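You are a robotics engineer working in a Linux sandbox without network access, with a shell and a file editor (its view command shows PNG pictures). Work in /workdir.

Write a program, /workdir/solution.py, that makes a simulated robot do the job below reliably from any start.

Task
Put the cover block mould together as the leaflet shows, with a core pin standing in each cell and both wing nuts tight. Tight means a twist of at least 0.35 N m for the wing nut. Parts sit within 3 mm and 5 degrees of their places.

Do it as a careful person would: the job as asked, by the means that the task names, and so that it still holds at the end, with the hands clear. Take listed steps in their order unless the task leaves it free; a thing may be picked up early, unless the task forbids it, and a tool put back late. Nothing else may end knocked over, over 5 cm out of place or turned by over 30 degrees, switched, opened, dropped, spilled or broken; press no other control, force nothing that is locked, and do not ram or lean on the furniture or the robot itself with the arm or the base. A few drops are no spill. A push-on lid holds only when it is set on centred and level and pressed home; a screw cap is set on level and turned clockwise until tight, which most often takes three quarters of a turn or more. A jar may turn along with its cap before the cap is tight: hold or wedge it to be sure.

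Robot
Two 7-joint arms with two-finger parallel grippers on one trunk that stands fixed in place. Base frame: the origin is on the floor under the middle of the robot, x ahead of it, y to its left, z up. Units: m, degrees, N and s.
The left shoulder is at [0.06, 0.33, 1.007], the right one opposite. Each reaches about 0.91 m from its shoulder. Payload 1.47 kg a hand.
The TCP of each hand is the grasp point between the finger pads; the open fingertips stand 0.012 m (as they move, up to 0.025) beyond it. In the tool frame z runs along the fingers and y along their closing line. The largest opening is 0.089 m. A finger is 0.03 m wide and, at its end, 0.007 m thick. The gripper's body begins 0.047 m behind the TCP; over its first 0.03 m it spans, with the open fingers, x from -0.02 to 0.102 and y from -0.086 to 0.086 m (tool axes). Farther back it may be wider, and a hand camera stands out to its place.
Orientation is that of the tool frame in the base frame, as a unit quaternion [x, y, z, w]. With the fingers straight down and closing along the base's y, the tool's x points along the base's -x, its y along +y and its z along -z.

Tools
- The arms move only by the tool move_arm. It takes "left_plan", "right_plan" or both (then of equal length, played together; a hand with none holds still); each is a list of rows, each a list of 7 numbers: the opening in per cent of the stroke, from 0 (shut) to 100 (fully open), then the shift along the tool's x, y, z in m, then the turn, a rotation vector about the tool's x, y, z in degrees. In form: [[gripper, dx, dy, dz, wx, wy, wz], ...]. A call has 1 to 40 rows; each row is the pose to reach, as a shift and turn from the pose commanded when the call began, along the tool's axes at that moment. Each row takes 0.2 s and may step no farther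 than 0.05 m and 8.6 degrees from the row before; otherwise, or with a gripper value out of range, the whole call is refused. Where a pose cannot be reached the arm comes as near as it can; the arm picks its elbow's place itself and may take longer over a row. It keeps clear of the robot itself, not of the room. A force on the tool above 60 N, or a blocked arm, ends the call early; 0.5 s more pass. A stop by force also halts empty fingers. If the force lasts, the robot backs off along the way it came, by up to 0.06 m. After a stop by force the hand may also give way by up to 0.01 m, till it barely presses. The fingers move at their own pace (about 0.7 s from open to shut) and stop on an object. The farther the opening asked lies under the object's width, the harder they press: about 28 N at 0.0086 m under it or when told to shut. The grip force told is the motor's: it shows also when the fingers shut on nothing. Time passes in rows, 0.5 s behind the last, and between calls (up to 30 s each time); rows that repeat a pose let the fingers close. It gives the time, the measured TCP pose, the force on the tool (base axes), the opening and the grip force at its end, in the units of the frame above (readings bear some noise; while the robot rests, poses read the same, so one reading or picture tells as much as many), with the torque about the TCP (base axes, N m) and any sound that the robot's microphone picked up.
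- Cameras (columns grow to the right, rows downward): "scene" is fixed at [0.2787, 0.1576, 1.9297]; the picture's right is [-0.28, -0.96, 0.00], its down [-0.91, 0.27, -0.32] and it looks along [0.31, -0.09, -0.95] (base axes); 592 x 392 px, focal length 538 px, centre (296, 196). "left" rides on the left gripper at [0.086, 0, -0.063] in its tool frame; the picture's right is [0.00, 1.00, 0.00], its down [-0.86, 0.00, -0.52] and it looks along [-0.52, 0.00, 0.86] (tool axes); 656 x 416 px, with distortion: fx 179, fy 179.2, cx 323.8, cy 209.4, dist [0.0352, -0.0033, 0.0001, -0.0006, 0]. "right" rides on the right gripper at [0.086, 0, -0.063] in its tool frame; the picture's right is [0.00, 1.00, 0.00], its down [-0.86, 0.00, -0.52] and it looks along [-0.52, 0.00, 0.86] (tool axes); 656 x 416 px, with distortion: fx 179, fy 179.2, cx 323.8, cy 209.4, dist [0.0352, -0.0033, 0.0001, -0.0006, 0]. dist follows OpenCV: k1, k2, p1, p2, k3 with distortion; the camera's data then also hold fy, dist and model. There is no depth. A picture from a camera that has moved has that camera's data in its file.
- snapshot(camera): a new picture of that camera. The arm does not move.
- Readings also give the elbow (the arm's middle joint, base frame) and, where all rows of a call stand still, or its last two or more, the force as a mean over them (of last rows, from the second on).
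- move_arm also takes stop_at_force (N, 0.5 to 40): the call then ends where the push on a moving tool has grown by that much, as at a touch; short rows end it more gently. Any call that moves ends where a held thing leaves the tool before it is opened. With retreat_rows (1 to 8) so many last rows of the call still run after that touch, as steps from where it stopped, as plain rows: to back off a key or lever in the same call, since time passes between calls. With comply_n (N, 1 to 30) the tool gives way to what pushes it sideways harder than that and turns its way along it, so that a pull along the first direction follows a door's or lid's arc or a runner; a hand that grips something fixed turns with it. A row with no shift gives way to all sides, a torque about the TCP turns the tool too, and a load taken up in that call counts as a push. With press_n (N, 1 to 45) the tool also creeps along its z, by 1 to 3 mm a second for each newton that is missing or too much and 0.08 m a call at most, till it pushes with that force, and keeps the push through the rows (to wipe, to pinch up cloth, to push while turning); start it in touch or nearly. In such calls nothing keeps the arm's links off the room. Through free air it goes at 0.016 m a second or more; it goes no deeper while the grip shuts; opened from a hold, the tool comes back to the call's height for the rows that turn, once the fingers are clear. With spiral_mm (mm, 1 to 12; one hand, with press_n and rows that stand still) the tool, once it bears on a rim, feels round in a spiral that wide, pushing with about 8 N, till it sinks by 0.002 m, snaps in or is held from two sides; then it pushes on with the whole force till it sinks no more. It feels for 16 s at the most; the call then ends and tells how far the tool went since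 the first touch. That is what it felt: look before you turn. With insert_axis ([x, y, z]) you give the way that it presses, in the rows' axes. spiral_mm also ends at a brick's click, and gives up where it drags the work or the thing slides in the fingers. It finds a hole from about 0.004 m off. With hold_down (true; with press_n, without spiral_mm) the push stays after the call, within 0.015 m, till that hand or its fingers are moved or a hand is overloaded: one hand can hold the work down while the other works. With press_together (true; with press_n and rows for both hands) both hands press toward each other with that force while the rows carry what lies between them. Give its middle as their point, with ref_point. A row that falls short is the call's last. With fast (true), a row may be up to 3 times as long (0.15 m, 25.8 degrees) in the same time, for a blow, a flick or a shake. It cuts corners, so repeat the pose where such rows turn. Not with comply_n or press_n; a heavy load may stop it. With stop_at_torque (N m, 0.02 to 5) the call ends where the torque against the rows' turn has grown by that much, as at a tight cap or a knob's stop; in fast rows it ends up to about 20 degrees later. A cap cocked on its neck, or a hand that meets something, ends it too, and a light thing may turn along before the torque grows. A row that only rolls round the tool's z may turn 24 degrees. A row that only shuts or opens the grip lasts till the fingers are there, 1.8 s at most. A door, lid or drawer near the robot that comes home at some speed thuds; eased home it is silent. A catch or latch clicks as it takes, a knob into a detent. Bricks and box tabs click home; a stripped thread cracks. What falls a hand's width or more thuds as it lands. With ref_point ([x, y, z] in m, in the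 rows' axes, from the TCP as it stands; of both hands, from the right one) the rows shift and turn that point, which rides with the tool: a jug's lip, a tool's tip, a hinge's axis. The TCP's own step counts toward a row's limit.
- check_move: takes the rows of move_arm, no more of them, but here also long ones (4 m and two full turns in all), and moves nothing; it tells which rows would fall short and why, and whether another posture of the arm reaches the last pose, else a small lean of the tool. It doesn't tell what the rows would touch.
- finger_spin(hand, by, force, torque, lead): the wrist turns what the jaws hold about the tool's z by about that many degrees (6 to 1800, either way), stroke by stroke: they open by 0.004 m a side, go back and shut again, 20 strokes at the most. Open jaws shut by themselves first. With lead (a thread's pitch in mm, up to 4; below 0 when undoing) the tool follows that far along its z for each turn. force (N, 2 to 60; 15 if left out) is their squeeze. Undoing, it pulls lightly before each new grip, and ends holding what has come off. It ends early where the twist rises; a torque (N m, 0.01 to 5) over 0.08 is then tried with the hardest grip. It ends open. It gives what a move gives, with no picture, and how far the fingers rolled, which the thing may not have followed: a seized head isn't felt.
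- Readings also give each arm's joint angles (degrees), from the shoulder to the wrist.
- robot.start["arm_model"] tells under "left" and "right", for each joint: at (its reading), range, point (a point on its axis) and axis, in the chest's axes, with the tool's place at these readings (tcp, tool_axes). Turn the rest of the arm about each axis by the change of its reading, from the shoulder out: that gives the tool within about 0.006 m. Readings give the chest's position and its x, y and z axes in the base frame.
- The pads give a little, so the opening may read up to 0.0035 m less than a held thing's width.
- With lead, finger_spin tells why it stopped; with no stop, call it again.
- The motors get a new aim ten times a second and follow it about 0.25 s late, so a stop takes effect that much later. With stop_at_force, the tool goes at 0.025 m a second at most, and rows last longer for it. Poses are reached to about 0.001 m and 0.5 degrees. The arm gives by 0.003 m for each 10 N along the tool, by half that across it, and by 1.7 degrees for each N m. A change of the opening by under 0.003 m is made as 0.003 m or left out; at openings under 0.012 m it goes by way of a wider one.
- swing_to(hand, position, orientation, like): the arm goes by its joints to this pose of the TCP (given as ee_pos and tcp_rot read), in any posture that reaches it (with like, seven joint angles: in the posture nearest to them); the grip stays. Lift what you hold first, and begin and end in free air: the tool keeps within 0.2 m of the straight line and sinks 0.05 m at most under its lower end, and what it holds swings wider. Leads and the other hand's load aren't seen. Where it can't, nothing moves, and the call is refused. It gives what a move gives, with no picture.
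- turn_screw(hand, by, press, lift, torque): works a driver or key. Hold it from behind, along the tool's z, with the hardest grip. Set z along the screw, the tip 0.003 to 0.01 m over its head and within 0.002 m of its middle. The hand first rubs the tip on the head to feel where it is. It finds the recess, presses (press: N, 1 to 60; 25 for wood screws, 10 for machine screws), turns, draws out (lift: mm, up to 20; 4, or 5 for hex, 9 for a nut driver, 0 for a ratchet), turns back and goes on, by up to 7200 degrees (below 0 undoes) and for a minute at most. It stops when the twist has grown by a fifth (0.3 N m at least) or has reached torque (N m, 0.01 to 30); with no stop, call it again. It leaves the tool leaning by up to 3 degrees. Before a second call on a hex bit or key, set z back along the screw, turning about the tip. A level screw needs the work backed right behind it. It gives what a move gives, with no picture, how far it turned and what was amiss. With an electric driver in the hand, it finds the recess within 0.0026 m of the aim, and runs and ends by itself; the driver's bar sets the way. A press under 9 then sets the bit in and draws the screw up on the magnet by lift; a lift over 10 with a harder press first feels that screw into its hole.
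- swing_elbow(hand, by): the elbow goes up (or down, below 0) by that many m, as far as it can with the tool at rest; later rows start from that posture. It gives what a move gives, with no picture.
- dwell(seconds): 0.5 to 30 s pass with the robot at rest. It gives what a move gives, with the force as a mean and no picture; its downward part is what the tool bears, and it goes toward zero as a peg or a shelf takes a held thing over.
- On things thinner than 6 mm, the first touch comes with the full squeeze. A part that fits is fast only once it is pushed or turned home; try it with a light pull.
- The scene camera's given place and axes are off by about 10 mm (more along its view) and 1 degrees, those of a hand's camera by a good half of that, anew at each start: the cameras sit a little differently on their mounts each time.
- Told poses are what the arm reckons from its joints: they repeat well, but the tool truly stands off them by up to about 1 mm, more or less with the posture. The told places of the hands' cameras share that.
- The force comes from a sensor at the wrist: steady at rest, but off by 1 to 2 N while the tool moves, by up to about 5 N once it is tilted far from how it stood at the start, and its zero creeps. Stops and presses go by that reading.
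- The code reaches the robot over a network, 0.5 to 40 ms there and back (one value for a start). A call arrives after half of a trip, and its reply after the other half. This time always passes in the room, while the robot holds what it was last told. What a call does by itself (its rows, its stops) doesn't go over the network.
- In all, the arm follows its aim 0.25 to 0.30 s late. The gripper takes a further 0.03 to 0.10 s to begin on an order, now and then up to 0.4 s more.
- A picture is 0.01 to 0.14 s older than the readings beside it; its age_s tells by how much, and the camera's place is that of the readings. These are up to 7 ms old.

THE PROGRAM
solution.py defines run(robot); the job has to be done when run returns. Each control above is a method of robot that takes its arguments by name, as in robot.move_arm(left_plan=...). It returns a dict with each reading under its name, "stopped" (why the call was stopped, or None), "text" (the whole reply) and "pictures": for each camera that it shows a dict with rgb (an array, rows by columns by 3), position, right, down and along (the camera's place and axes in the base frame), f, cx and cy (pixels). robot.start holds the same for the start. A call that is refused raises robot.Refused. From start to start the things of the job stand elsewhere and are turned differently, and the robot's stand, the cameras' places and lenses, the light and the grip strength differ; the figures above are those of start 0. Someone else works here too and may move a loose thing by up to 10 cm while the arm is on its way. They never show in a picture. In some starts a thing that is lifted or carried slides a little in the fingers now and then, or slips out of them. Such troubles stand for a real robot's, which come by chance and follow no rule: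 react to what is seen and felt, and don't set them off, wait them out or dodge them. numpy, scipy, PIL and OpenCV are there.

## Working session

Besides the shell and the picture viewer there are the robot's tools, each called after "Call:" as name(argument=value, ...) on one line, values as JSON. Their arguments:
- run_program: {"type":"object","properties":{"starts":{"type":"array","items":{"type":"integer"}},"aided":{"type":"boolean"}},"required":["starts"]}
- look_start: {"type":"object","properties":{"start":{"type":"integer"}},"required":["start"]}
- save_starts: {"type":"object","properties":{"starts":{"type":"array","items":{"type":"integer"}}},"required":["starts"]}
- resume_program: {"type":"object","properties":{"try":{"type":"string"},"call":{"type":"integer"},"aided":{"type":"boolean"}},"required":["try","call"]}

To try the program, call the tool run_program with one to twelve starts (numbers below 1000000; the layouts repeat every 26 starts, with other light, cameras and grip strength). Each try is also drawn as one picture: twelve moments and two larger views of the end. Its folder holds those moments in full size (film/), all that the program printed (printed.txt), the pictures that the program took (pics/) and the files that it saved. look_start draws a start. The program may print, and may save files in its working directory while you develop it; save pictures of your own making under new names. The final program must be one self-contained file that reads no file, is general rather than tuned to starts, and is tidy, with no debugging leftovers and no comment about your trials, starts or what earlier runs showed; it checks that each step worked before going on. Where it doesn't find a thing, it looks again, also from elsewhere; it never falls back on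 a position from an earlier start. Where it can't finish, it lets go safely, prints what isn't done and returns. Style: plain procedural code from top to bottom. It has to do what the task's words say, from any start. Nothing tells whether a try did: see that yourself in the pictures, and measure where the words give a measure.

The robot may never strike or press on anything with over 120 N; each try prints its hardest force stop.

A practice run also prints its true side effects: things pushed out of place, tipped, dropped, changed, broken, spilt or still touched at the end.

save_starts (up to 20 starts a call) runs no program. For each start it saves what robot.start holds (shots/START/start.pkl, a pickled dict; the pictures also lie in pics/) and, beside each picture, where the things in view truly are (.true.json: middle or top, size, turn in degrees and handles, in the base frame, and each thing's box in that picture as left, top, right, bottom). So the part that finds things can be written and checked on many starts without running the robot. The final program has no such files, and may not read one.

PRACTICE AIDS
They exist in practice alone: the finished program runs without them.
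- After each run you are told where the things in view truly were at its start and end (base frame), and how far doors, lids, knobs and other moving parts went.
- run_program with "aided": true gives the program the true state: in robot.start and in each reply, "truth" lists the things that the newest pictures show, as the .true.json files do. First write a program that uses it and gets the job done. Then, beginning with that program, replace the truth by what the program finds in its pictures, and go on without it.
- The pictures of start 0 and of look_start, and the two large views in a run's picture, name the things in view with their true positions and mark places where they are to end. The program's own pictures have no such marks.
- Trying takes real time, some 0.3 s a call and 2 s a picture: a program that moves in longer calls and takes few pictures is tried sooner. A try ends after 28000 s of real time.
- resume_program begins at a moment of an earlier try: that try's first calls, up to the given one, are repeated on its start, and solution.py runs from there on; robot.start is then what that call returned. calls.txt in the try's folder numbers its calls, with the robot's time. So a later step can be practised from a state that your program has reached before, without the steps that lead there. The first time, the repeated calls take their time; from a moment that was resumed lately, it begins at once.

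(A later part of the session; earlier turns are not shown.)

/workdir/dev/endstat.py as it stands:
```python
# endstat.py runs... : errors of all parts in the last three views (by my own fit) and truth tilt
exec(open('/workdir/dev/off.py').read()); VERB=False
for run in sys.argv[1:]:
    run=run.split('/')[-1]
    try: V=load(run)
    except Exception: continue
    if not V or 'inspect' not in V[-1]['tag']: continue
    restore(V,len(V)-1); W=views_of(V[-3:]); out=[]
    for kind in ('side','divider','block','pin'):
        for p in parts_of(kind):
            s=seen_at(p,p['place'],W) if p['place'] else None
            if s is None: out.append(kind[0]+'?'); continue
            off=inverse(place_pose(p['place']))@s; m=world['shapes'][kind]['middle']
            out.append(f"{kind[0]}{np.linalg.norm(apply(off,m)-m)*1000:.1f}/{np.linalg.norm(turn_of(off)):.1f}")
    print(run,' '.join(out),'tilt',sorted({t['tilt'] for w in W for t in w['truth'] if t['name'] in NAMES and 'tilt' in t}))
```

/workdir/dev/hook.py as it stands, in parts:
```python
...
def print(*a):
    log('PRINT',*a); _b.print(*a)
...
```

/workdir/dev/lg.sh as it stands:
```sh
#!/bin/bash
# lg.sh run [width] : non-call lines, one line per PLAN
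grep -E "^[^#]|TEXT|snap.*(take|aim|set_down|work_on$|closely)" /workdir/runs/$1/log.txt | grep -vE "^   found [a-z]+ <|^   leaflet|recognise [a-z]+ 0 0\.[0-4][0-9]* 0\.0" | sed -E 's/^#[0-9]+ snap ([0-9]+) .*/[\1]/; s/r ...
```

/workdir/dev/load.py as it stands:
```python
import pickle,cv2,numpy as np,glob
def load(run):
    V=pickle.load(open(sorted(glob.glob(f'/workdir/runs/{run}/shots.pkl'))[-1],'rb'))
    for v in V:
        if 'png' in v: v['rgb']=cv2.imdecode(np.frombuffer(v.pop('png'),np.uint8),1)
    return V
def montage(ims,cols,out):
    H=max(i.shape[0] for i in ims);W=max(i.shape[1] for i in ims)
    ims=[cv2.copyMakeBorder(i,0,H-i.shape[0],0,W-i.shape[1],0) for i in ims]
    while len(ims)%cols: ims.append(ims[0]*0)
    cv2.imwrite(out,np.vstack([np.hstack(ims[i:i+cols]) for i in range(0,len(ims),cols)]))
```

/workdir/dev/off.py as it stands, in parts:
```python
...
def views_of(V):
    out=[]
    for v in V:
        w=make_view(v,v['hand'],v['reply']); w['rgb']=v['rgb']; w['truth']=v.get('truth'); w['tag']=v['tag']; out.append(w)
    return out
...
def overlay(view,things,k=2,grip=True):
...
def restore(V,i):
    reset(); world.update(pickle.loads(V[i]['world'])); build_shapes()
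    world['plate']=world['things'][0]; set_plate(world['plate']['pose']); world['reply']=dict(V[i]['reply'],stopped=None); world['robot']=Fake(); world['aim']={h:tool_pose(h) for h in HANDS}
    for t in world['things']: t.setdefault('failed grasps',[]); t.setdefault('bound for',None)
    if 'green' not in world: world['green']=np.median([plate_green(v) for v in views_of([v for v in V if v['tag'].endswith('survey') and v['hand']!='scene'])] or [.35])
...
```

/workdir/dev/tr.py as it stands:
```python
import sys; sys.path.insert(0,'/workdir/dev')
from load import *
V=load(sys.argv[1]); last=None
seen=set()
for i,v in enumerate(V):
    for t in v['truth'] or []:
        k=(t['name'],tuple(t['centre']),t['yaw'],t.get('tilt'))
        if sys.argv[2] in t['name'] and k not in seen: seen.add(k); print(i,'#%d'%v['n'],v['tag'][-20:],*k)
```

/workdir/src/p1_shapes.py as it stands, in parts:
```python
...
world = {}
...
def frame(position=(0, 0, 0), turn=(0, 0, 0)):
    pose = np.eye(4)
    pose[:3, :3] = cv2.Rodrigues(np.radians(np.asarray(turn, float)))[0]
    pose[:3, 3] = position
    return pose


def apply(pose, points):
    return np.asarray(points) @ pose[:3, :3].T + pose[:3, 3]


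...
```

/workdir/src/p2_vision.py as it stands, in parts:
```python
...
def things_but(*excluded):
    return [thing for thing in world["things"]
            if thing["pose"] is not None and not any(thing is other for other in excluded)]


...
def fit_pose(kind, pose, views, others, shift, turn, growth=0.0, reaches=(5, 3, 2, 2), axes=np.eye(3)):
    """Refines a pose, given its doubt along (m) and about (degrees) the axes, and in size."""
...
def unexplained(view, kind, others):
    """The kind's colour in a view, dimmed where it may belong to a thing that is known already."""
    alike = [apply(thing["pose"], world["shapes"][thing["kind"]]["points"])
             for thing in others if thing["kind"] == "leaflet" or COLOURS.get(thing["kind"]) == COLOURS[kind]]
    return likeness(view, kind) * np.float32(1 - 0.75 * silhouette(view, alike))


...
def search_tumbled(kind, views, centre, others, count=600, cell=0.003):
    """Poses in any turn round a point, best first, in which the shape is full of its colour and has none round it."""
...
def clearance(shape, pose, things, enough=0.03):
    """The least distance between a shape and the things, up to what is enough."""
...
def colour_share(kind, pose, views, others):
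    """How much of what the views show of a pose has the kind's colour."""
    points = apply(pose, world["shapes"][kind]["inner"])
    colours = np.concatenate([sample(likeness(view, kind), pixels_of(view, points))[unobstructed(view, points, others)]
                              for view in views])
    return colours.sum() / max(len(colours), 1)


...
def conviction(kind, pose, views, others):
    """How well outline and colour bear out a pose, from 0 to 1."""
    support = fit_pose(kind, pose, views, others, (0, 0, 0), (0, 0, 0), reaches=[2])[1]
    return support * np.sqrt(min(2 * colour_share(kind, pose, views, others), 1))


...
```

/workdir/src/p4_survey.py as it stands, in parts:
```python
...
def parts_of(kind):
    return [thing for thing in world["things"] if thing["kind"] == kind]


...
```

```bash
cd /workdir && python3 dev/tr.py 037_start30 side | tail -30; python3 dev/endstat.py runs/037_start30; dev/lg.sh 037_start30 | head -60
```

```text
0 #4 survey mould side (0.619, 0.35, 0.758) 5.0 0
0 #4 survey mould side (0.454, 0.133, 0.758) 58.0 0
24 #80 work_on/insert/aim mould side (0.691, 0.136, 0.796) 98.0 0
25 #88 work_on/take/confirm mould side (0.69, 0.135, 0.775) 98.0 0
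26 #103 d_again/look_closely mould side (0.459, 0.116, 0.748) -59.0 90
31 #127 work_on/set_down mould side (0.494, 0.108, 0.919) -47.0 90
32 #140 work_on/take/confirm mould side (0.495, 0.262, 0.748) -90.0 90
38 #168 work_on/set_down mould side (0.491, 0.148, 0.918) 30.0 90
39 #181 work_on/take/confirm mould side (0.488, 0.146, 0.869) 30.0 90
40 #190 work_on/set_down mould side (0.494, 0.108, 0.807) 90.0 180
41 #199 work_on/take/confirm mould side (0.495, 0.109, 0.758) 90.0 180
42 #206 work_on/insert/aim mould side (0.615, 0.125, 0.803) 98.0 180
43 #214 inspect/look_closely mould side (0.614, 0.124, 0.775) 98.0 180
037_start30 s1.0/1.4 s0.6/0.4 d0.4/0.2 d0.7/0.2 b0.7/0.6 b1.0/0.7 p0.9/0.2 p0.6/0.4 p0.3/0.3 tilt [0, 180]
calibrated .80 1.06 
PLAN side (0, 36, 0, 180) left 25 .04 [-. -. 0] False [23] r 0 .98 .98 [24] r 0 .94 .91 ih [.5 -. 5.8] [-. .1 -.1] plate .76 [-.4 -. 0] [. . -.05] short .5 
PLAN side (0, -36, 0, 0) left 23 .04 [-. -. 0] False [25] r 0 .95 .99 
 PRINT INJECT side mid work_on/insert/travel 
 PRINT Setback: a side slipped out of the fingers [26] [27] [28] [29] r 0 .20 .14 found side bench .76 
PLAN side (0, -36, 0, 0) right 156 .06 [-32. -19. 0] ('STOPOVER', True, ([.515, .108, .869])) [30] r 0 .92 .97 [31] r 0 .86 .98 ih [.3 -.1 .7] [.1 -.2 -.1] 
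PLAN side (0, -36, 0, 0) right 115 .04 [. -6. 0] ('STOPOVER', True, ([.494, .108, .736])) [32] r 0 .26 .76 
 PRINT Setback: a side is no longer where it was [33] [34] [35] [36] found side bench .87 
PLAN side (0, -36, 0, 0) left 147 .06 [3. -. 0] ('STOPOVER', True, ([.499, .129, .869])) [37] r 0 1.0 1.0 [38] r 0 .86 1.0 ih [-1.2 .1 2.3] [.1 2.8 -.1] 
PLAN side (0, -36, 0, 0) left 121 .04 [-45. -26. 0] ('STOPOVER', True, ([.494, .108, .736])) [39] r 0 .89 .99 [40] r 0 .97 .96 ih [-.3 .3 .4] [.1 -.5 .1] 
PLAN side (0, -36, 0, 0) left 23 .04 [. . -0] False [41] r 0 .99 .97 [42] r 0 .97 .93 ih [-.7 .1 -.3] [.1 -.1 .1] plate .97 [-.5 -.2 0] [. . .04] short -.2 [43] [44] [45] r 0 .90 .76 sits [.5 -.5 -0] [-1.3 -. -0] r 0 .88 .95 sits [.2 -.1 .4] [-.3 -. -.2] 
PLAN divider (-28.0, 0, 0, 0) left 34 .02 [-. -. 0] False [46] r 0 .90 .62 
 PRINT INJECT divider mid work_on/insert/aim 
 PRINT Setback: a divider slipped out of the fingers [47] [48] [49] [50] r 0 .26 .62 r 0 .17 .49 found divider tumbled .62 found divider tumbled .62 
PLAN rescue divider ('left', 127, (.0072), ([-11., -11., 0])) [51] r 0 .89 .55 #254 heard: thud F[-.5, -.4, .6] M[.09, -.04, .04] gap.0/ 
 PRINT Setback: a divider slipped out of the fingers [52] [53] [54] [55] r 0 .45 .27 r 0 .39 .36 found divider bench .8 found divider tumbled .80 
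PLAN divider (-28.0, 0, 0, 0) right 73 .02 [18. 15. -0] False [56] r 0 .98 .12 
 PRINT Setback: a divider slipped out of the fingers [57] [58] [59] [60] r 0 .21 .23 r 0 .23 .11 found divider bench .71 
PLAN divider (-28.0, 0, 0, 0) right 72 .02 [17. 15. -0] False [61] r 0 .96 .14 [62] r 0 .88 .89 ih [-.1 . .3] [-. -. 0] plate .89 [.2 -.1 0] [. . .01] short -.6 
PLAN divider (28.0, 0, 0, 0) right 46 .02 [1. -7. 0] False [63] r 0 .87 .30 [64] r 0 .5 .82 ih [-. -.1 .2] [-. . -0] plate .89 [.1 .2 0] [. . .02] short -.7 [65] [66] [67] r 0 .65 .33 sits [-.5 -.5 -.1] [-.3 .2 0] r 0 .68 .41 sits [. -.7 .1] [.4 . .2] 
PLAN block (-103.0, 0, 0, 0) left 21 .06 [-. . 0] False [68] r 0 .79 1.0 
 PRINT INJECT block rise work_on/insert/travel 
 PRINT Setback: a block slipped out of the fingers [69] [70] [71] [72] r 0 .50 .00 found block bench .91 
PLAN block (-103.0, 0, 0, 0) left 21 .06 [-. . 0] False [73] r 0 .89 1.0 [74] r 0 .98 1.0 ih [-1. . 0] [.1 -.4 -0] plate .79 [.1 .6 0] [. . -.06] short -.2 
PLAN block (103.0, 0, 0, 0) right 32 .06 [-. -. 0] False [75] r 0 .84 1.0 [76] r 0 .97 1.0 ih [-.3 -.1 .8] [-.1 -.3 .1] plate .94 [.5 -.1 0] [. . .01] short -.2 [77] [78] [79] r 0 .87 1.0 sits [.3 .4 .1] [.1 .1 .1] r 0 .88 1.0 sits [-.5 .8 -.3] [.5 -.1 -.4] 
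PLAN nut (-103.0, 0, 49.6, 0) left 23 .07 [-. -. 0] False [80] r 0 .90 .85 
 PRINT INJECT nut mid work_on/start_thread/travel 
 PRINT Setback: a nut slipped out of the fingers [81] [82] [83] [84] found nut tumbled .82 found nut tumbled .83 
PLAN nut (-103.0, 0, 49.6, 0) left 23 .07 [1. -2. 0] False [85] r 0 .84 .84 [86] r 0 .95 .65 ih [-.8 -.5 1.4] [1.7 .7 0] plate .88 [-. -.3 0] [. . -.06] nut short -3.1 twists [.31 .45 .42 .39 .39 .36 .38 .5 .52 .52 .6 .71] to go .003 
PLAN nut (103.0, 0, 49.6, 0) left 103 .02 [1. -15. 0] ('STOPOVER', True, ([.505, .028, .736])) [87] r 0 .87 .37 [88] r 0 .69 .36 ih [.2 . -.8] [-.5 -. -.1] 
PLAN nut (103.0, 0, 49.6, 0) left 24 .07 [. . -0] False [89] r 0 .97 .87 [90] r 0 .79 .58 ih [-.4 -.8 -.2] [2.9 .5 -0] plate .57 [-.2 -.2 0] [. . .08] nut short -3.4 twists [.38 .38 .36 .42 .31 .31 .45 .45 .58 .54 .69] to go .003 
PLAN pin (-56.0, 0, -12.0, 0) left 102 .03 [-18. -14. 0] False [91] r 0 .96 1.0 [92] r 0 .87 .56 ih [.2 .1 .1] [-. .5 -0] plate .77 [-.4 -.1 0] [. . .02] short .1 r 0 .59 .81 
PLAN pin (0, 0, -12.0, 0) right 105 .03 [2. -22. 0] False [94] r 0 1.0 1.0 [95] r 0 .97 .62 ih [.6 -.1 .8] [. .2 0] plate .96 [-.2 .5 0] [. . -.05] short -.5 r 0 .95 .81 
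PLAN pin (56.0, 0, -12.0, 0) right 80 .03 [1. -7. 0] False [97] r 0 .89 .86 [98] r 0 1.0 .5 ih [-.3 -.1 .6] [. .4 0] plate .88 [-.3 .2 0] [. . .06] short -.7 r 0 .95 .74 [100] [101] [102] r 0 .95 .83 sits [-.4 -.4 .6] [.2 . -0] r 0 .92 .83 sits [-. -.3 .5] [.4 -.2 -0] r 0 .84 .79 sits [-.1 -.1 .3] [.2 -.3 0] 
 PRINT The mould is put together. MB 313 cpu 172.618 
```

```bash
cd /workdir && cat dev/hook.py; cat dev/tr.py; cat dev/endstat.py; cat dev/ov.py
```

```text
# ================= DEV HOOK
import pickle as _pk, builtins as _b, time as _t, traceback as _tb
_SH=[]
def log(*a):
    a=[f"<{x[0,3]:.4f} {x[1,3]:.4f} {x[2,3]:.4f} y{bearing(x[:3,0]):.1f} t{angle_between(x[:3,2],UP):.1f}>" if isinstance(x,np.ndarray) and x.shape==(4,4) else round(float(x),3) if isinstance(x,(float,np.floating)) else x for x in a]
    with open('log.txt','a') as f: f.write(' '.join(str(np.round(x,4)) if isinstance(x,(np.ndarray,float)) else str(x) for x in a)+'\n')
def print(*a):
    log('PRINT',*a); _b.print(*a)
class _Spy:
    def __init__(s,r): s.r=r; s.start=r.start; s.Refused=r.Refused; s.last=r.start; s.n=0
    def inject(s,name,tag,kw):
        d=s.__dict__
        if 'rng' not in d:
            d['rng']=np.random.default_rng(int(s.start['pictures']['scene']['rgb'].sum())+SEED); d['fate']=None; d['drops']={}
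        p=world['held']; h=p['hand']
        if tag.endswith('take/rise'):
            d['fate']=None
            if s.rng.random()<INJECT.get(p['kind'],0) and s.drops.get(p['kind'],0)<1:
                d['fate']=s.rng.choice(['rise','mid','end'],p=[.25,.25,.5]); d['count']=s.rng.integers(1,4)
            return
        if s.fate=='mid' and name=='swing_to': d['count']-=1
        if name!='snapshot' and (s.fate=='rise' or (s.fate=='mid' and s.count<0) or (s.fate and name=='move_arm')):
            log('PRINT INJECT',p['kind'],s.fate,tag); d['fate']=None; s.drops[p['kind']]=1
            g=min(100*(p['width']+.003)/STROKE,100)
            s.r.move_arm(**{h+'_plan':[[g,0,0,0,0,0,0]]*3}); s.r.move_arm(**{h+'_plan':[[0,0,0,0,0,0,0]]}); s.n+=2
    def __getattr__(s,name):
        def f(**kw):
            import sys
            fr=sys._getframe(1); st=[]
            while fr and fr.f_code.co_name!='run': st.append(fr.f_code.co_name); fr=fr.f_back
            tag='/'.join(x for x in st[::-1] if x not in('call','follow','look','move_straight','<listcomp>','<genexpr>','advance','fit_all','swing','look_at','attempt','assemble'))
            if INJECT and world.get('held') and s.inject(name,tag,kw): pass
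            try: r=getattr(s.r,name)(**kw)
            except Exception as e:
                log('REFUSED',tag,name,e); raise
            s.n+=1
            if name=='snapshot':
                c=kw['camera']; v=dict(r['pictures'][c]); v.update(tag=tag,hand=c,truth=r.get('truth'),n=s.n,reply={k:x for k,x in s.last.items() if k.startswith(('left','right'))})
                v['world']=_pk.dumps({k:x for k,x in world.items() if k in('scale','green','mount','offset','things','table','held')},2) if not any('views' in t for t in world.get('things',[])) else None
                v['png']=cv2.imencode('.png',v.pop('rgb'))[1].tobytes(); _SH.append(v)
                log(f'#{s.n} snap {len(_SH)-1} {c} {tag}')
            elif 'time_s' in r:
                h=kw.get('hand') or ('left' if 'left_plan' in kw else 'right'); e=''
                if name=='move_arm':
                    rows=kw[h+'_plan']; want=world['aim'][h]@frame(rows[-1][1:4],rows[-1][4:]); got=tool_pose(h,r)
                    e=f"n{len(rows)} g{rows[-1][0]*.887:.0f} err{np.round((got-want)[:3,3]*1000,1)} {np.linalg.norm(turn_of(got@inverse(want))):.1f}d sr{stretch_and_roll(h,got)[0]:.3f},{stretch_and_roll(h,got)[1]:.0f}"
                if name=='swing_to':
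                    got=tool_pose(h,r); want=frame(kw['position'],Rotation.from_quat(kw['orientation']).as_rotvec(degrees=True))
                    e=f"SW err{np.round((got-want)[:3,3]*1000,1)} {np.linalg.norm(turn_of(got@inverse(want))):.1f}d sr{stretch_and_roll(h,got)[0]:.3f},{stretch_and_roll(h,got)[1]:.0f} dj{np.abs(np.subtract(kw['like'],r[h+'_joint angles'])).max():.0f}"
                ex=[l for l in r['text'].split('\n') if l.strip() and not l.startswith(('left','right','chest','time_s','stopped','truth'))]
                if ex: e+=' TEXT '+' | '.join(ex)[:400]
                o={k:x for k,x in kw.items() if not k.endswith('plan') and k not in('hand','position','orientation','like')}
                log(f"#{s.n} t{r['time_s']:.0f} {tag} {h[0]} {r[h+'_ee_pos']} {e} {o or ''} F{r[h+'_force']} M{r[h+'_moment']} gap{r[h+'_finger_gap']*1000:.1f}/{r[h+'_gripper_force']} j{np.round(r[h+'_joint angles']).astype(int).tolist()}"+(f" STOP {r['stopped'][11:100]}" if r['stopped'] else ''))
                s.last=r
            r=dict(r); r.pop('truth',None)
            return r
        return f
_run=run
def run(robot):
    t=_t.process_time()
    import sys; M=sys.monitoring; cov=set(); M.use_tool_id(1,'c')
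    M.register_callback(1,M.events.LINE,lambda c,l:(c.co_filename.endswith('solution.py') and cov.add(l),M.DISABLE)[1]); M.set_events(1,M.events.LINE)
    try: _run(_Spy(robot))
    except Exception:
        log(_tb.format_exc()); raise
    finally:
        import resource; open('cov.txt','w').write(' '.join(map(str,cov))); log('MB',resource.getrusage(0).ru_maxrss//1024)
        log('cpu',_t.process_time()-t); _pk.dump(_SH,open('shots.pkl','wb'))
import sys; sys.path.insert(0,'/workdir/dev')
from load import *
V=load(sys.argv[1]); last=None
seen=set()
for i,v in enumerate(V):
    for t in v['truth'] or []:
        k=(t['name'],tuple(t['centre']),t['yaw'],t.get('tilt'))
        if sys.argv[2] in t['name'] and k not in seen: seen.add(k); print(i,'#%d'%v['n'],v['tag'][-20:],*k)
# endstat.py runs... : errors of all parts in the last three views (by my own fit) and truth tilt
exec(open('/workdir/dev/off.py').read()); VERB=False
for run in sys.argv[1:]:
    run=run.split('/')[-1]
    try: V=load(run)
    except Exception: continue
    if not V or 'inspect' not in V[-1]['tag']: continue
    restore(V,len(V)-1); W=views_of(V[-3:]); out=[]
    for kind in ('side','divider','block','pin'):
        for p in parts_of(kind):
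            s=seen_at(p,p['place'],W) if p['place'] else None
            if s is None: out.append(kind[0]+'?'); continue
            off=inverse(place_pose(p['place']))@s; m=world['shapes'][kind]['middle']
            out.append(f"{kind[0]}{np.linalg.norm(apply(off,m)-m)*1000:.1f}/{np.linalg.norm(turn_of(off)):.1f}")
    print(run,' '.join(out),'tilt',sorted({t['tilt'] for w in W for t in w['truth'] if t['name'] in NAMES and 'tilt' in t}))
# ov.py out cols k crop(x0,y0,x1,y1|-) run:idx[:0 no overlay] ...
exec(open('/workdir/dev/off.py').read())
out,cols,k,crop=sys.argv[1:5]; k=float(k); ims=[]; C={}
for a in sys.argv[5:]:
    run,i,*no=a.split(':'); i=int(i)
    if run not in C: C[run]=load(run)
    V=C[run]; restore(V,i); w=views_of([V[i]])[0]
    im=overlay(w,[] if no else things_but(),k,False)
    if crop!='-':
        x0,y0,x1,y1=[int(int(c)*k) for c in crop.split(',')]; im=im[y0:y1,x0:x1].copy()
    cv2.putText(im,a,(3,14),0,.5,(0,255,255)); ims.append(im)
montage(ims,int(cols),out)
```

```bash
cd /workdir && grep -n "^#1[23][0-9] \|^#140 " runs/037_start30/log.txt | cut -c1-260
```

```text
144:#120 t205 work_on/take/lower r [0.4572, 0.121, 0.7668] n15 g63 err[ 0.2  0.8 -0.1] 0.2d sr0.592,-117 {'stop_at_force': 8} F[-0.2, -0.6, -0.1] M[0.07, -0.02, 0.06] gap62.8/0.1 j[60, 55, 0, 70, -33, 78, 134]
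145:#121 t207 work_on/take/set_opening r [0.4567, 0.1207, 0.7668] n1 g0 err[-0.3  0.5 -0.1] 0.3d sr0.592,-117  F[0.3, 0.5, -0.2] M[-0.03, 0.04, 0.02] gap42.4/28.2 j[60, 55, 0, 70, -33, 78, 133]
146:#122 t208 work_on/take/rise r [0.4573, 0.1209, 0.8263] n6 g0 err[ 0.3  0.7 -0.6] 0.3d sr0.593,-114  F[-0.4, -0.4, -6.0] M[0.06, -0.04, 0.05] gap42.4/27.7 j[60, 50, 0, 70, -32, 83, 131]
147:#123 t210 work_on/set_down/travel r [0.4664, 0.1123, 0.8522] SW err[ 0.   0.2 -0.6] 0.1d sr0.526,-120 dj1  F[-0.2, -0.6, -6.4] M[0.05, -0.05, 0.02] gap42.4/27.7 j[53, 31, -1, 94, -20, 55, 132]
148:#124 t211 work_on/set_down/travel r [0.4761, 0.1042, 0.8782] SW err[ 0.   0.4 -0.4] 0.2d sr0.471,-121 dj0  F[-0.5, -0.3, -6.0] M[0.01, -0.07, -0.01] gap42.4/27.7 j[45, 21, 0, 110, 5, 34, 118]
149:#125 t213 work_on/set_down/travel r [0.4862, 0.0959, 0.9039] SW err[ 0.4  0.4 -0.4] 0.4d sr0.435,-118 dj2  F[-0.4, -0.9, -6.0] M[0.05, -0.06, -0.02] gap42.4/27.8 j[38, 17, 2, 116, 50, 31, 84]
150:#126 t214 work_on/set_down/travel r [0.4938, 0.0896, 0.9233] SW err[ 0.7  0.3 -0.3] 0.4d sr0.421,-114 dj1  F[-0.3, -0.7, -6.2] M[0.01, -0.05, -0.04] gap42.4/28.1 j[32, 16, 1, 116, 76, 42, 65]
151:#127 snap 31 right work_on/set_down
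154:#128 t215 work_on/set_down r [0.4935, 0.0891, 0.9083] n3 g0 err[ 0.1  0.4 -0.9] 0.4d sr0.420,-112  F[-0.5, -1.0, -5.9] M[0.02, -0.05, -0.06] gap42.4/27.6 j[32, 18, 2, 116, 78, 42, 63]
155:#129 t218 work_on/set_down/lower r [0.494, 0.0889, 0.8738] n12 g0 err[0.6 0.2 3.6] 0.4d sr0.418,-109 {'stop_at_force': 5} F[0.2, -0.4, -2.7] M[0.07, -0.07, -0.06] gap42.4/27.6 j[31, 22, 3, 116, 82, 41, 57] STOP row 12 (right hand): the force on the tool ch
156:#130 t219 work_on/set_down/release/set_opening r [0.4941, 0.089, 0.8739] n1 g53 err[0.1 0.1 0.1] 0.0d sr0.418,-109  F[-0.4, -0.7, -0.2] M[0.1, -0.05, -0.06] gap52.4/0.0 j[31, 22, 3, 116, 82, 41, 57]
157:#131 t223 work_on/set_down r [0.4941, 0.0438, 0.8734] n14 g53 err[-0.  -0.1 -0.4] 0.0d sr0.398,-105 {'stop_at_force': 10} F[-0.4, -0.7, 0.0] M[0.07, -0.05, -0.04] gap52.4/0.1 j[28, 19, 1, 121, 81, 45, 54]
158:#132 t225 work_on/set_down/withdraw r [0.4943, -0.004, 0.9099] n7 g53 err[-0.  -0.2 -0.4] 0.0d sr0.382,-105  F[-0.5, -0.8, -0.1] M[0.08, -0.05, -0.06] gap52.4/0.1 j[24, 11, -2, 125, 75, 50, 58]
160:#133 t227 work_on/take/approach/set_opening r [0.4943, -0.0039, 0.9099] n1 g43 err[-0.  -0.1 -0.4] 0.0d sr0.382,-105  F[-0.4, -0.7, -0.2] M[0.09, -0.04, -0.05] gap43.2/0.0 j[25, 11, -2, 125, 75, 50, 58]
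161:#134 t228 work_on/take/approach/travel r [0.4547, -0.0335, 0.9107] SW err[0.8 0.  0.3] 0.1d sr0.336,-105 dj3  F[-0.1, -0.6, -0.2] M[0.09, -0.02, -0.02] gap43.2/0.1 j[24, 3, -3, 134, 75, 50, 55]
162:#135 t230 work_on/take/approach/travel r [0.4381, -0.0072, 0.9092] SW err[-0.4  0.5  0.1] 0.4d sr0.300,-48 dj7  F[-0.3, -0.8, -0.2] M[0.12, -0.07, 0.0] gap43.2/0.0 j[32, -3, 7, 140, 79, 21, -10]
163:#136 t236 work_on/take/approach/travel r [0.4239, 0.0181, 0.9076] SW err[ 0.8  0.  -0.3] 0.3d sr0.291,-0 dj33  F[-0.1, -0.9, 0.0] M[0.1, -0.04, 0.07] gap43.2/0.1 j[73, 7, -33, 121, -165, -13, 164]
164:#137 t239 work_on/take/approach/travel r [0.4076, 0.0437, 0.906] SW err[-0.  -0.2 -0.6] 0.2d sr0.304,47 dj15  F[-0.5, -0.7, 0.0] M[0.09, -0.07, 0.09] gap43.2/0.0 j[66, 0, -15, 138, -89, 24, 18]
165:#138 t242 work_on/take/approach/travel r [0.3926, 0.07, 0.9052] SW err[ 0.4  0.3 -0.1] 0.2d sr0.344,101 dj1  F[-0.2, -0.6, 0.0] M[0.07, -0.04, 0.11] gap43.2/0.1 j[66, 9, 1, 132, -86, 54, -47]
166:#139 t242 work_on/take/approach/travel r [0.4249, 0.1083, 0.9049] SW err[ 0.7  0.2 -0.4] 0.3d sr0.392,102 dj1  F[-0.4, -0.6, -0.4] M[0.07, -0.11, 0.12] gap43.2/0.0 j[65, 16, 1, 122, -85, 53, -50]
167:#140 snap 32 right work_on/take/confirm
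```

```bash
cd /workdir && dev/lg.sh 037_start36 | cut -c1-330 | head -60; python3 dev/tr.py 037_start36 divider
```

```text
calibrated .83 1.07 
PLAN side (0, 36, 0, 180) left 28 .04 [-. . 0] False [23] r 0 .98 .99 
 PRINT INJECT side end work_on/insert/aim 
 PRINT Setback: a side slipped out of the fingers [24] [25] [26] [27] r 0 .89 .97 r 0 .23 .25 found side fitted .89 sits [.2 -.2 .2] [-.2 . -0] 
PLAN side (0, -36, 0, 0) left 23 .04 [-. -. 0] False [28] r 0 .99 .98 [29] r 0 .93 1.0 ih [.2 . -.3] [. .1 -.1] plate .86 [-.3 .1 0] [. . -.09] short -.2 [30] [31] [32] r 0 .93 .97 sits [.2 . .6] [-.1 . 0] r 0 .81 .75 sits [-.5 -.4 .4] [-.2 -. -.1] 
PLAN divider (-28.0, 0, 0, 0) right 49 .02 [1. -7. 0] False [33] r 0 .91 .25 
 PRINT INJECT divider mid work_on/insert/travel 
 PRINT Setback: a divider slipped out of the fingers [34] [35] [36] [37] r 0 .2 .42 r 0 .29 .62 [48] found divider bench .57 found divider tumbled .67 
PLAN divider (28.0, 0, 0, 0) right 38 .02 [1. -7. 0] False [49] r 0 .89 .28 [50] r 0 .57 .99 ih [.1 -.1 -.7] [-. . -.1] plate .81 [-.3 -.3 0] [. . .04] short .3 
PLAN rescue divider ('right', 197, (.0081), ([-., 15., 0])) [51] r 0 .71 .0 
 PRINT Setback: a divider was not gripped [52] found divider tumbled .72 found divider tumbled .74 
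PLAN rescue divider None 
 PRINT Setback: a divider lies out of the fingers' reach [63] [64] [65] [66] [67] found divider bench .61 found divider tumbled .69 
PLAN rescue divider None 
 PRINT Setback: a divider lies out of the fingers' reach [78] found divider bench .65 found divider tumbled .73 
PLAN divider (-28.0, 0, 0, 0) right 143 .02 [-12. -2. 0] ('STOPOVER', True, ([.461, -.144, .76 ])) [79] r 0 .54 .95 
 PRINT Setback: a divider was not gripped [90] found divider bench .64 
PLAN rescue divider None 
PLAN drag divider right [-31. -44. 0] [-.0554 .02 0] r 0 .14 .39 
 PRINT Setback: a divider is no longer where it was [92] [93] found divider bench .60 
PLAN rescue divider None 
 PRINT Setback: a divider lies out of the fingers' reach [94] [95] [96] [97] [108] found divider bench .61 found divider bench .62 found divider tumbled .71 
PLAN rescue divider ('right', 210, (.0079), ([-11., -11., 0])) [109] r 0 .55 .93 
 PRINT Setback: a divider was not gripped [120] found divider bench .5 found divider tumbled .67 found divider tumbled .68 
PLAN divider (-28.0, 0, 0, 0) right 91 .02 [-15. 13. 0] ('STOPOVER', True, ([.461, -.144, .76 ])) [121] r 0 .25 .37 
 PRINT Setback: a divider is no longer where it was [132] found divider bench .52 
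PLAN rescue divider None 
 PRINT Setback: a divider lies out of the fingers' reach [133] found divider tumbled .70 
PLAN rescue divider None 
 PRINT Setback: a divider lies out of the fingers' reach [134] found divider bench .52 
PLAN rescue divider ('right', 162, (.0076), ([-15., ., 0])) [135] 
 PRINT Setback: a divider is no longer where it was [136] found divider bench .62 found divider tumbled .67 
PLAN rescue divider ('right', 182, (.0078), ([-15., ., 0])) [137] r 0 .54 .99 
 PRINT Setback: a divider was not gripped 
 PRINT Setback: the dividers could not all be fitted 
 PRINT Not fitted: 1 x divider, 2 x block, 2 x nut, 3 x pin MB 361 cpu 27.153 

0 #4 survey divider plate (0.629, -0.169, 0.769) -86.0 0
0 #4 survey divider plate (0.632, -0.223, 0.769) -86.0 0
34 #142 d_again/look_closely divider plate (0.682, -0.036, 0.807) -88.0 41
50 #198 work_on/insert/aim divider plate (0.676, 0.023, 0.837) -86.0 0
51 #208 islodge/take/confirm divider plate (0.676, 0.023, 0.78) -86.0 0
```

```bash
cd /workdir && python3 dev/ov.py tmp/a.png 2 1.4 - 037_start36:34:0 037_start36:35:0 037_start36:36:0 037_start36:37:0 && grep -n "found\|snap 3[3-9]\|snap 4" runs/037_start36/log.txt | cut -c1-200 | head -70
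```

```text
15:#15 snap 4 left survey
64:   found block <0.5536 0.4632 0.7300 y112.0 t0.0>
65:   found block <0.4921 -0.0086 0.7293 y-139.2 t0.0>
66:   found side <0.6099 0.3399 0.7301 y170.2 t0.0>
67:   found side <0.4339 0.1472 0.7296 y-172.0 t0.0>
68:   found nut <0.8054 -0.0305 0.7300 y123.2 t0.0>
69:   found nut <0.7856 0.4091 0.7304 y-129.0 t0.0>
70:   found pin <0.7287 -0.1553 0.7363 y125.0 t0.0>
71:   found pin <0.7361 -0.2624 0.7363 y124.7 t0.0>
72:   found pin <0.7324 -0.2088 0.7364 y123.1 t0.0>
73:   found divider <0.6332 -0.2225 0.7360 y93.9 t0.0>
74:   found divider <0.6295 -0.1690 0.7360 y93.9 t0.0>
110:   found side fitted 0.899 <0.7132 0.0559 0.7472 y93.9 t0.2>
155:#125 snap 33 right work_on/take/confirm
173:#142 snap 34 left work_on/find_again/look_closely
175:#144 snap 35 left work_on/find_again/look_closely
177:#146 snap 36 left work_on/find_again/look_closely
179:#148 snap 37 left work_on/find_again/look_closely
185:#152 snap 38 left work_on/find_again/hints_at/look_over_bench
188:#155 snap 39 left work_on/find_again/hints_at/look_over_bench
191:#158 snap 40 left work_on/find_again/hints_at/look_over_bench
193:#160 snap 41 left work_on/find_again/hints_at/look_over_bench
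195:#162 snap 42 left work_on/find_again/hints_at/look_over_bench
203:#170 snap 43 right work_on/find_again/hints_at/look_over_bench
206:#173 snap 44 right work_on/find_again/hints_at/look_over_bench
209:#176 snap 45 right work_on/find_again/hints_at/look_over_bench
211:#178 snap 46 right work_on/find_again/hints_at/look_over_bench
213:#180 snap 47 right work_on/find_again/hints_at/look_over_bench
217:#184 snap 48 right work_on/find_again/look_closely
220:   found divider bench 0.575 <0.5123 -0.5569 0.7604 y53.4 t90.0>
221:   found divider tumbled 0.67 <0.2586 -0.5630 0.7334 y-30.1 t5.4>
227:#189 snap 49 right work_on/take/confirm
265:   found divider tumbled 0.72 <0.1838 -0.5760 0.7971 y133.3 t171.0>
266:   found divider tumbled 0.745 <0.1290 -0.5770 0.7659 y128.5 t100.9>
316:   found divider bench 0.61 <0.3486 -0.5700 0.7604 y29.9 t90.0>
317:   found divider tumbled 0.694 <0.1552 -0.5715 0.7923 y137.3 t174.0>
357:   found divider bench 0.656 <0.4476 -0.5613 0.7604 y35.7 t90.0>
358:   found divider tumbled 0.732 <0.3852 -0.5957 0.7921 y-166.3 t162.0>
410:   found divider bench 0.641 <0.9015 -0.5212 0.7604 y65.1 t90.0>
426:   found divider bench 0.608 <1.0043 -0.3073 0.7363 y-97.2 t0.0>
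480:   found divider bench 0.618 <0.3087 -0.5723 0.7604 y-3.5 t90.0>
481:   found divider bench 0.622 <0.4320 -0.5452 0.7604 y38.0 t90.0>
482:   found divider tumbled 0.718 <0.3779 -0.5732 0.7936 y-165.3 t155.2>
533:   found divider bench 0.5 <0.7418 -0.5343 0.7604 y22.1 t90.0>
534:   found divider tumbled 0.671 <0.7354 -0.5987 0.7326 y14.6 t5.5>
535:   found divider tumbled 0.68 <0.6454 -0.5952 0.7814 y-22.0 t130.8>
584:   found divider bench 0.525 <0.9262 -0.5308 0.7604 y61.1 t90.0>
590:   found divider tumbled 0.709 <0.8423 -0.5887 0.7944 y11.4 t171.7>
596:   found divider bench 0.528 <0.7526 -0.5265 0.7604 y16.8 t90.0>
608:   found divider bench 0.623 <0.6567 -0.5494 0.7604 y-8.6 t90.0>
609:   found divider tumbled 0.678 <0.7264 -0.5609 0.7887 y8.4 t147.8>
```

View /workdir/tmp/a.png

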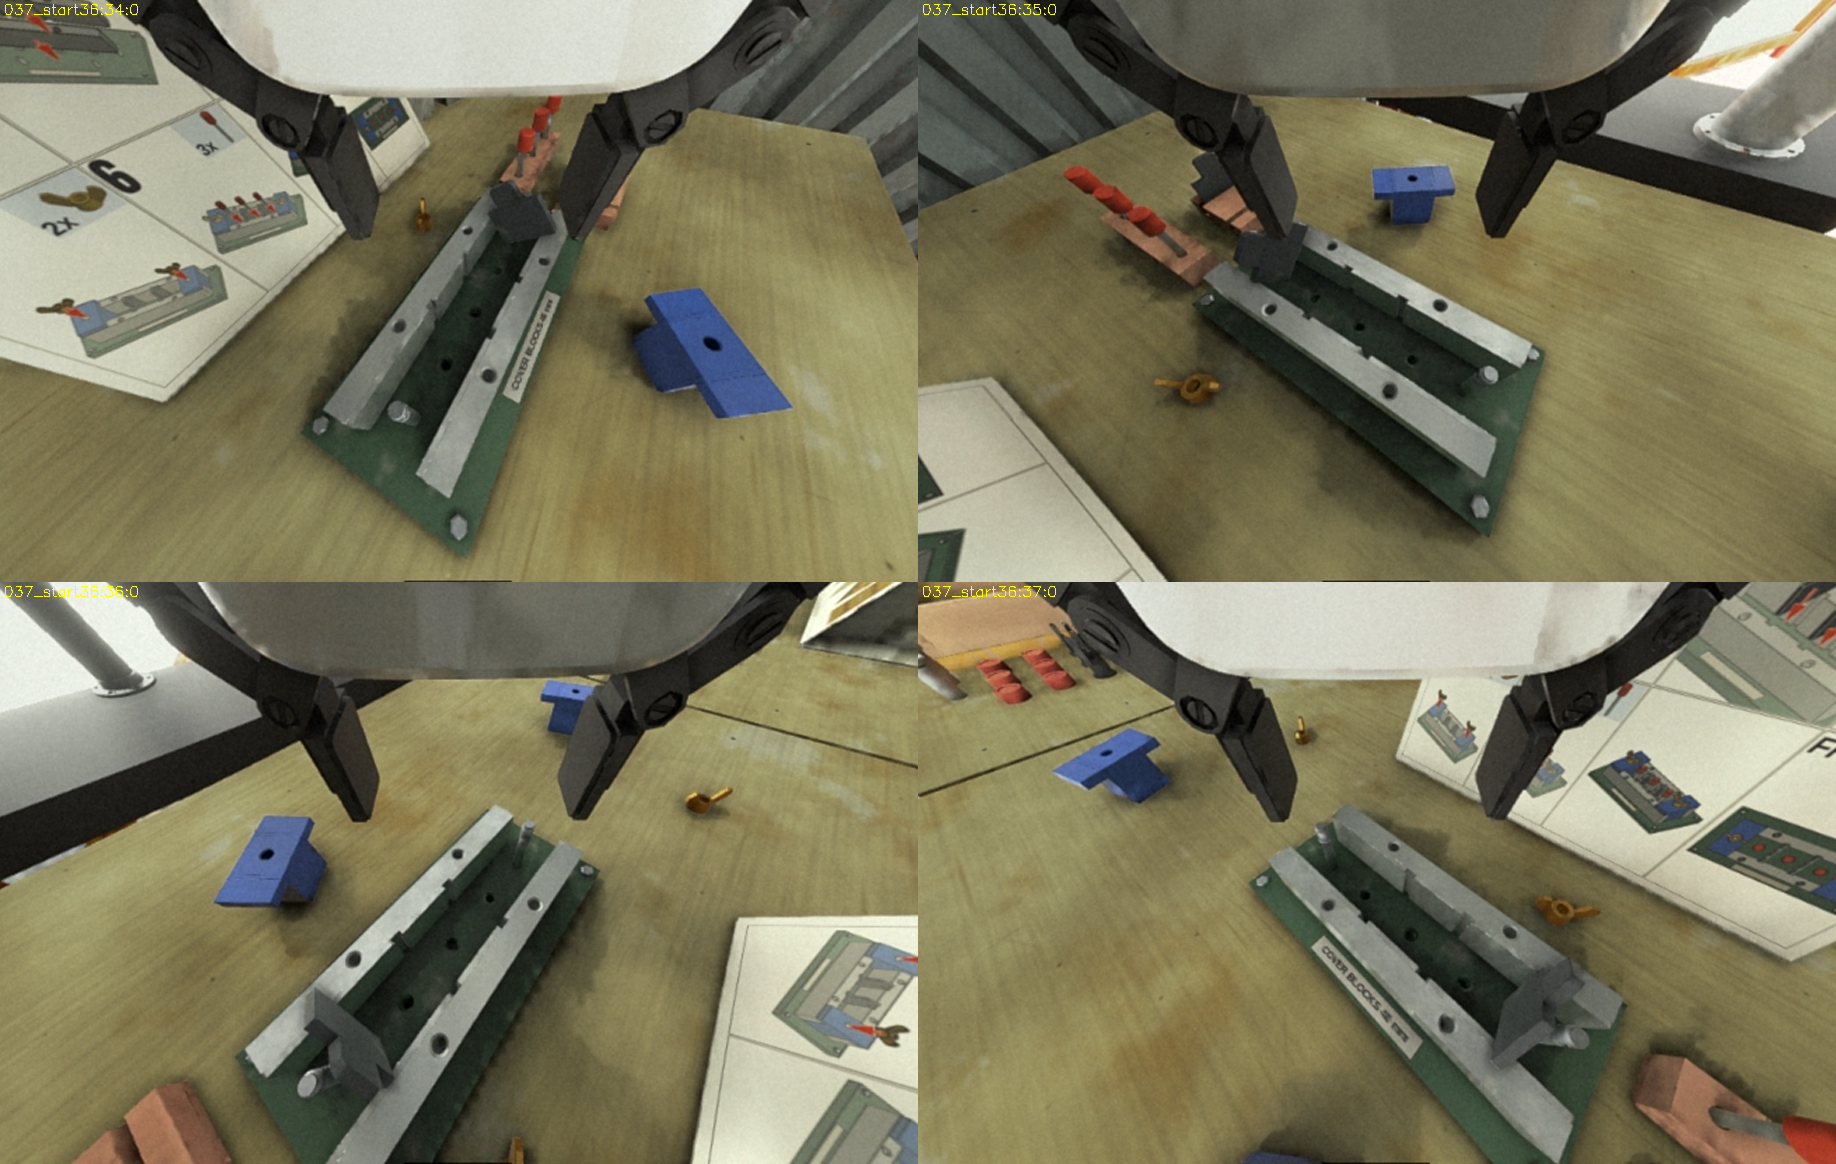

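```bash
cd /workdir && cat dev/tb.py dev/off.py dev/load.py; time python3 dev/tb.py 037_start36:34:divider
```

```text
# tb.py run:firstidx:kind[:forget] ...  general detection on three close views
exec(open('/workdir/dev/off.py').read())
C={}; ims=[]
for a in sys.argv[1:]:
    run,i,kind,*f=a.split(':'); i=int(i)
    if run not in C: C[run]=load(run)
    V=C[run]; restore(V,i); W=views_of([v for v in V[i:i+(3 if run<'026' else 4)] if v['tag']==V[i]['tag']])
    if f: forget(parts_of(kind)[int(f[0])])
    part=[p for p in parts_of(kind) if p['pose'] is None][0]; t=time.time(); c=part['last seen'][:3,3]
    part['pose']=locate(part,W,c)
    T=[t for w in W for t in w['truth'] if NAMES.get(t['name'])==kind]
    m=middle_of(part) if part['pose'] is not None else c
    T=min(T,key=lambda t:np.linalg.norm(t['centre']-m))
    print(a,f'{time.time()-t:.0f}s','truth',T['centre'],T['yaw'],T['tilt'],'err',((m-T['centre'])*1000).round())
    for w in W[:3]:
        k=3 if kind!='side' else 1.2; im=overlay(w,[part],k,False); q=(w['size']-1-pixels_of(w,np.array(T['centre'])))*k
        ims.append(np.uint8(255*(cv2.getRectSubPix(im,(300,240),tuple(map(float,q)))/255.)**.7))
    ims+=[ims[-1]*0]*(3-len(W))
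montage(ims,6,'/workdir/tmp/a.png')
import sys,glob,pickle,time; sys.path.insert(0,'/workdir/dev')
from load import *
for f in sorted(glob.glob('/workdir/src/p*.py')): exec(compile(open(f).read(),f,'exec'))
np.set_printoptions(suppress=True,linewidth=200,precision=4)
def reset():
    world.clear(); world.update(mount={h:np.eye(4) for h in HANDS+("scene",)},offset={h:np.zeros(3) for h in HANDS+("scene",)},things=[],scale=1.0,opening={h:STROKE for h in HANDS}); build_shapes()
def views_of(V):
    out=[]
    for v in V:
        w=make_view(v,v['hand'],v['reply']); w['rgb']=v['rgb']; w['truth']=v.get('truth'); w['tag']=v['tag']; out.append(w)
    return out
NAMES={'mould side':'side','divider plate':'divider','end block':'block','core pin':'pin','wing nut':'nut','leaflet':'leaflet','concrete cover block':'cube'}
def truth_things(V):
    T=list({(t['name'],tuple(t['centre'])):t for v in V for t in v['truth']}.values())
    return [dict(kind=NAMES[t['name']],pose=frame(t['centre'][:2]+[t['foot_top_z'][0]],(0,0,t['yaw'])),size=t['size']) for t in T if t['name'] in NAMES]
def overlay(view,things,k=2,grip=True):
    im=cv2.resize(view['rgb'][:,:,::-1],None,fx=k,fy=k,interpolation=cv2.INTER_CUBIC)
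    for t in things:
        if t['pose'] is None: continue
        sh=world['shapes'][t['kind']]; P=apply(t['pose'],sh['edges'][:,0]); eye=camera_pose(view)[:3,3]
        ok=~hidden(sh['edges'][:,0],apply(inverse(t['pose']),eye),sh['planes'])
        for x,y in (pixels_of(view,P[ok])+.5)*k-.5:
            if 0<=x<im.shape[1]-1 and 0<=y<im.shape[0]-1: im[int(round(y)),int(round(x))]=(0,255,255)
    if grip and view['gripper']:
        for s in gripper_solids(view.get('gap',STROKE)):
            cv2.polylines(im,[cv2.convexHull(np.clip(pixels_of(view,apply(view['tool'],s))*k,-3000,3000).astype(np.int32))],True,(255,0,255))
    return im[::-1,::-1].copy() if view['hand']!='scene' else im
def log(*a):
    if VERB: print(*[f"<{x[0,3]:.4f} {x[1,3]:.4f} {x[2,3]:.4f} y{bearing(x[:3,0]):.1f} t{angle_between(x[:3,2],UP):.1f}>" if isinstance(x,np.ndarray) and x.shape==(4,4) else round(float(x),3) if isinstance(x,(float,np.floating)) else x for x in a])
VERB=True
def restore(V,i):
    reset(); world.update(pickle.loads(V[i]['world'])); build_shapes()
    world['plate']=world['things'][0]; set_plate(world['plate']['pose']); world['reply']=dict(V[i]['reply'],stopped=None); world['robot']=Fake(); world['aim']={h:tool_pose(h) for h in HANDS}
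    for t in world['things']: t.setdefault('failed grasps',[]); t.setdefault('bound for',None)
    if 'green' not in world: world['green']=np.median([plate_green(v) for v in views_of([v for v in V if v['tag'].endswith('survey') and v['hand']!='scene'])] or [.35])
class Fake:
    class Refused(Exception): pass
    def put(s,h,p,gap=None):
        r=dict(world['reply']); r[h+'_ee_pos']=p[:3,3].tolist(); r[h+'_tcp_rot']=Rotation.from_matrix(p[:3,:3]).as_quat().tolist()
        if gap is not None: r[h+'_finger_gap']=gap
        return r
    def swing_to(s,hand,position,orientation,like):
        p=frame(position,Rotation.from_quat(orientation).as_rotvec(degrees=True)); log('  swing',hand,p,np.round(stretch_and_roll(hand,p),3)); return s.put(hand,p)
    def move_arm(s,**kw):
        h='left' if 'left_plan' in kw else 'right'; row=kw[h+'_plan'][-1]
        return s.put(h,tool_pose(h)@frame(row[1:4],row[4:]),row[0]*STROKE/100 if row[0] else s.width)
import pickle,cv2,numpy as np,glob
def load(run):
    V=pickle.load(open(sorted(glob.glob(f'/workdir/runs/{run}/shots.pkl'))[-1],'rb'))
    for v in V:
        if 'png' in v: v['rgb']=cv2.imdecode(np.frombuffer(v.pop('png'),np.uint8),1)
    return V
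def montage(ims,cols,out):
    H=max(i.shape[0] for i in ims);W=max(i.shape[1] for i in ims)
    ims=[cv2.copyMakeBorder(i,0,H-i.shape[0],0,W-i.shape[1],0) for i in ims]
    while len(ims)%cols: ims.append(ims[0]*0)
    cv2.imwrite(out,np.vstack([np.hstack(ims[i:i+cols]) for i in range(0,len(ims),cols)]))
   recognise divider 0 0.2 0.424 <0.6724 0.0835 0.7477 y-87.4 t0.3>
   recognise divider 0 0.292 0.627 <0.6757 0.0232 0.7460 y-85.8 t0.3>
037_start36:34:divider 16s truth [0.682, -0.036, 0.807] -88.0 41 err [-15. 116.  35.]
real	0m17.440s
user	0m18.444s
sys	0m0.276s
```

```bash
cd /workdir && cat > tmp/d36.py <<'E'
exec(open('/workdir/dev/off.py').read())
V=load('037_start36'); i=34; restore(V,i); W=views_of(V[i:i+4]); kind='divider'
part=[p for p in parts_of(kind) if p['pose'] is None][0]; c=part['last seen'][:3,3]; print('centre',c)
others=things_but()
sh=world['shapes'][kind]; T=np.array([0.682,-0.036,0.807])
G=search_tumbled(kind,W,c,others)
d=np.array([np.linalg.norm(apply(g,sh['middle'])-T) for g in G]); print(len(G),np.where(d<.015)[0][:20],d.min())
print([apply(g,sh['middle']).round(3) for g in G[:400:25]])
best=[]
for h in (-88,92):
  for tl in (41,-41):
    p=frame(T,(0,0,h))@frame(turn=(0,tl,0))@frame(-sh['middle'])
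    q,s=fit_pose(kind,p,W,others,[.004]*3,[10]*3,reaches=(8,5,3,2,2)); print(h,tl,s,colour_share(kind,q,W,others),conviction(kind,q,W,others),apply(q,sh['middle']),clearance(sh,q,others)); best.append((s,q))
part['pose']=max(best,key=lambda b:b[0])[1]
ims=[]
for w in W:
    ims.append(overlay(w,[part],1,False)); u=unexplained(w,kind,others); ims.append(cv2.cvtColor(np.uint8(255*u)[::-1,::-1].copy(),cv2.COLOR_GRAY2BGR))
montage(ims,2,'tmp/a.png')
E
python3 tmp/d36.py
```

```text
centre [0.6674 0.0801 0.8421]
570 [ 45  64  91 118 127 131 136 138 141 152 156 160 161 170 171 172 173 181 186 195] 0.0042100076317188985
[array([ 0.685, -0.04 ,  0.771]), array([ 0.684, -0.037,  0.773]), array([ 0.68 , -0.034,  0.787]), array([ 0.68 , -0.049,  0.793]), array([ 0.688, -0.046,  0.796]), array([ 0.679, -0.039,  0.787]), array([ 0.686, -0.043,  0.792]), array([ 0.686, -0.043,  0.779]), array([ 0.691, -0.037,  0.794]), array([ 0.681, -0.021,  0.772]), array([ 0.681, -0.034,  0.79 ]), array([0.658, 0.093, 0.765]), array([0.682, 0.009, 0.773]), array([ 0.673, -0.023,  0.802]), array([ 0.758, -0.01 ,  0.749]), array([0.661, 0.097, 0.782])]
-88 41 0.21394230769230768 0.41526395 0.1945051299296409 [ 0.6812 -0.0365  0.8086] -0.0022278398695243008
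-88 -41 0.21933962264150944 0.6784918 0.2255813953488372 [ 0.6811 -0.0346  0.8115] -0.004082441664905415
92 41 0.21678321678321677 0.67861646 0.21495327102803738 [ 0.681  -0.035   0.8111] -0.0034674469646060885
92 -41 0.21875 0.41745225 0.2013305809538243 [ 0.6812 -0.0366  0.8085] -0.00250490116445702
```

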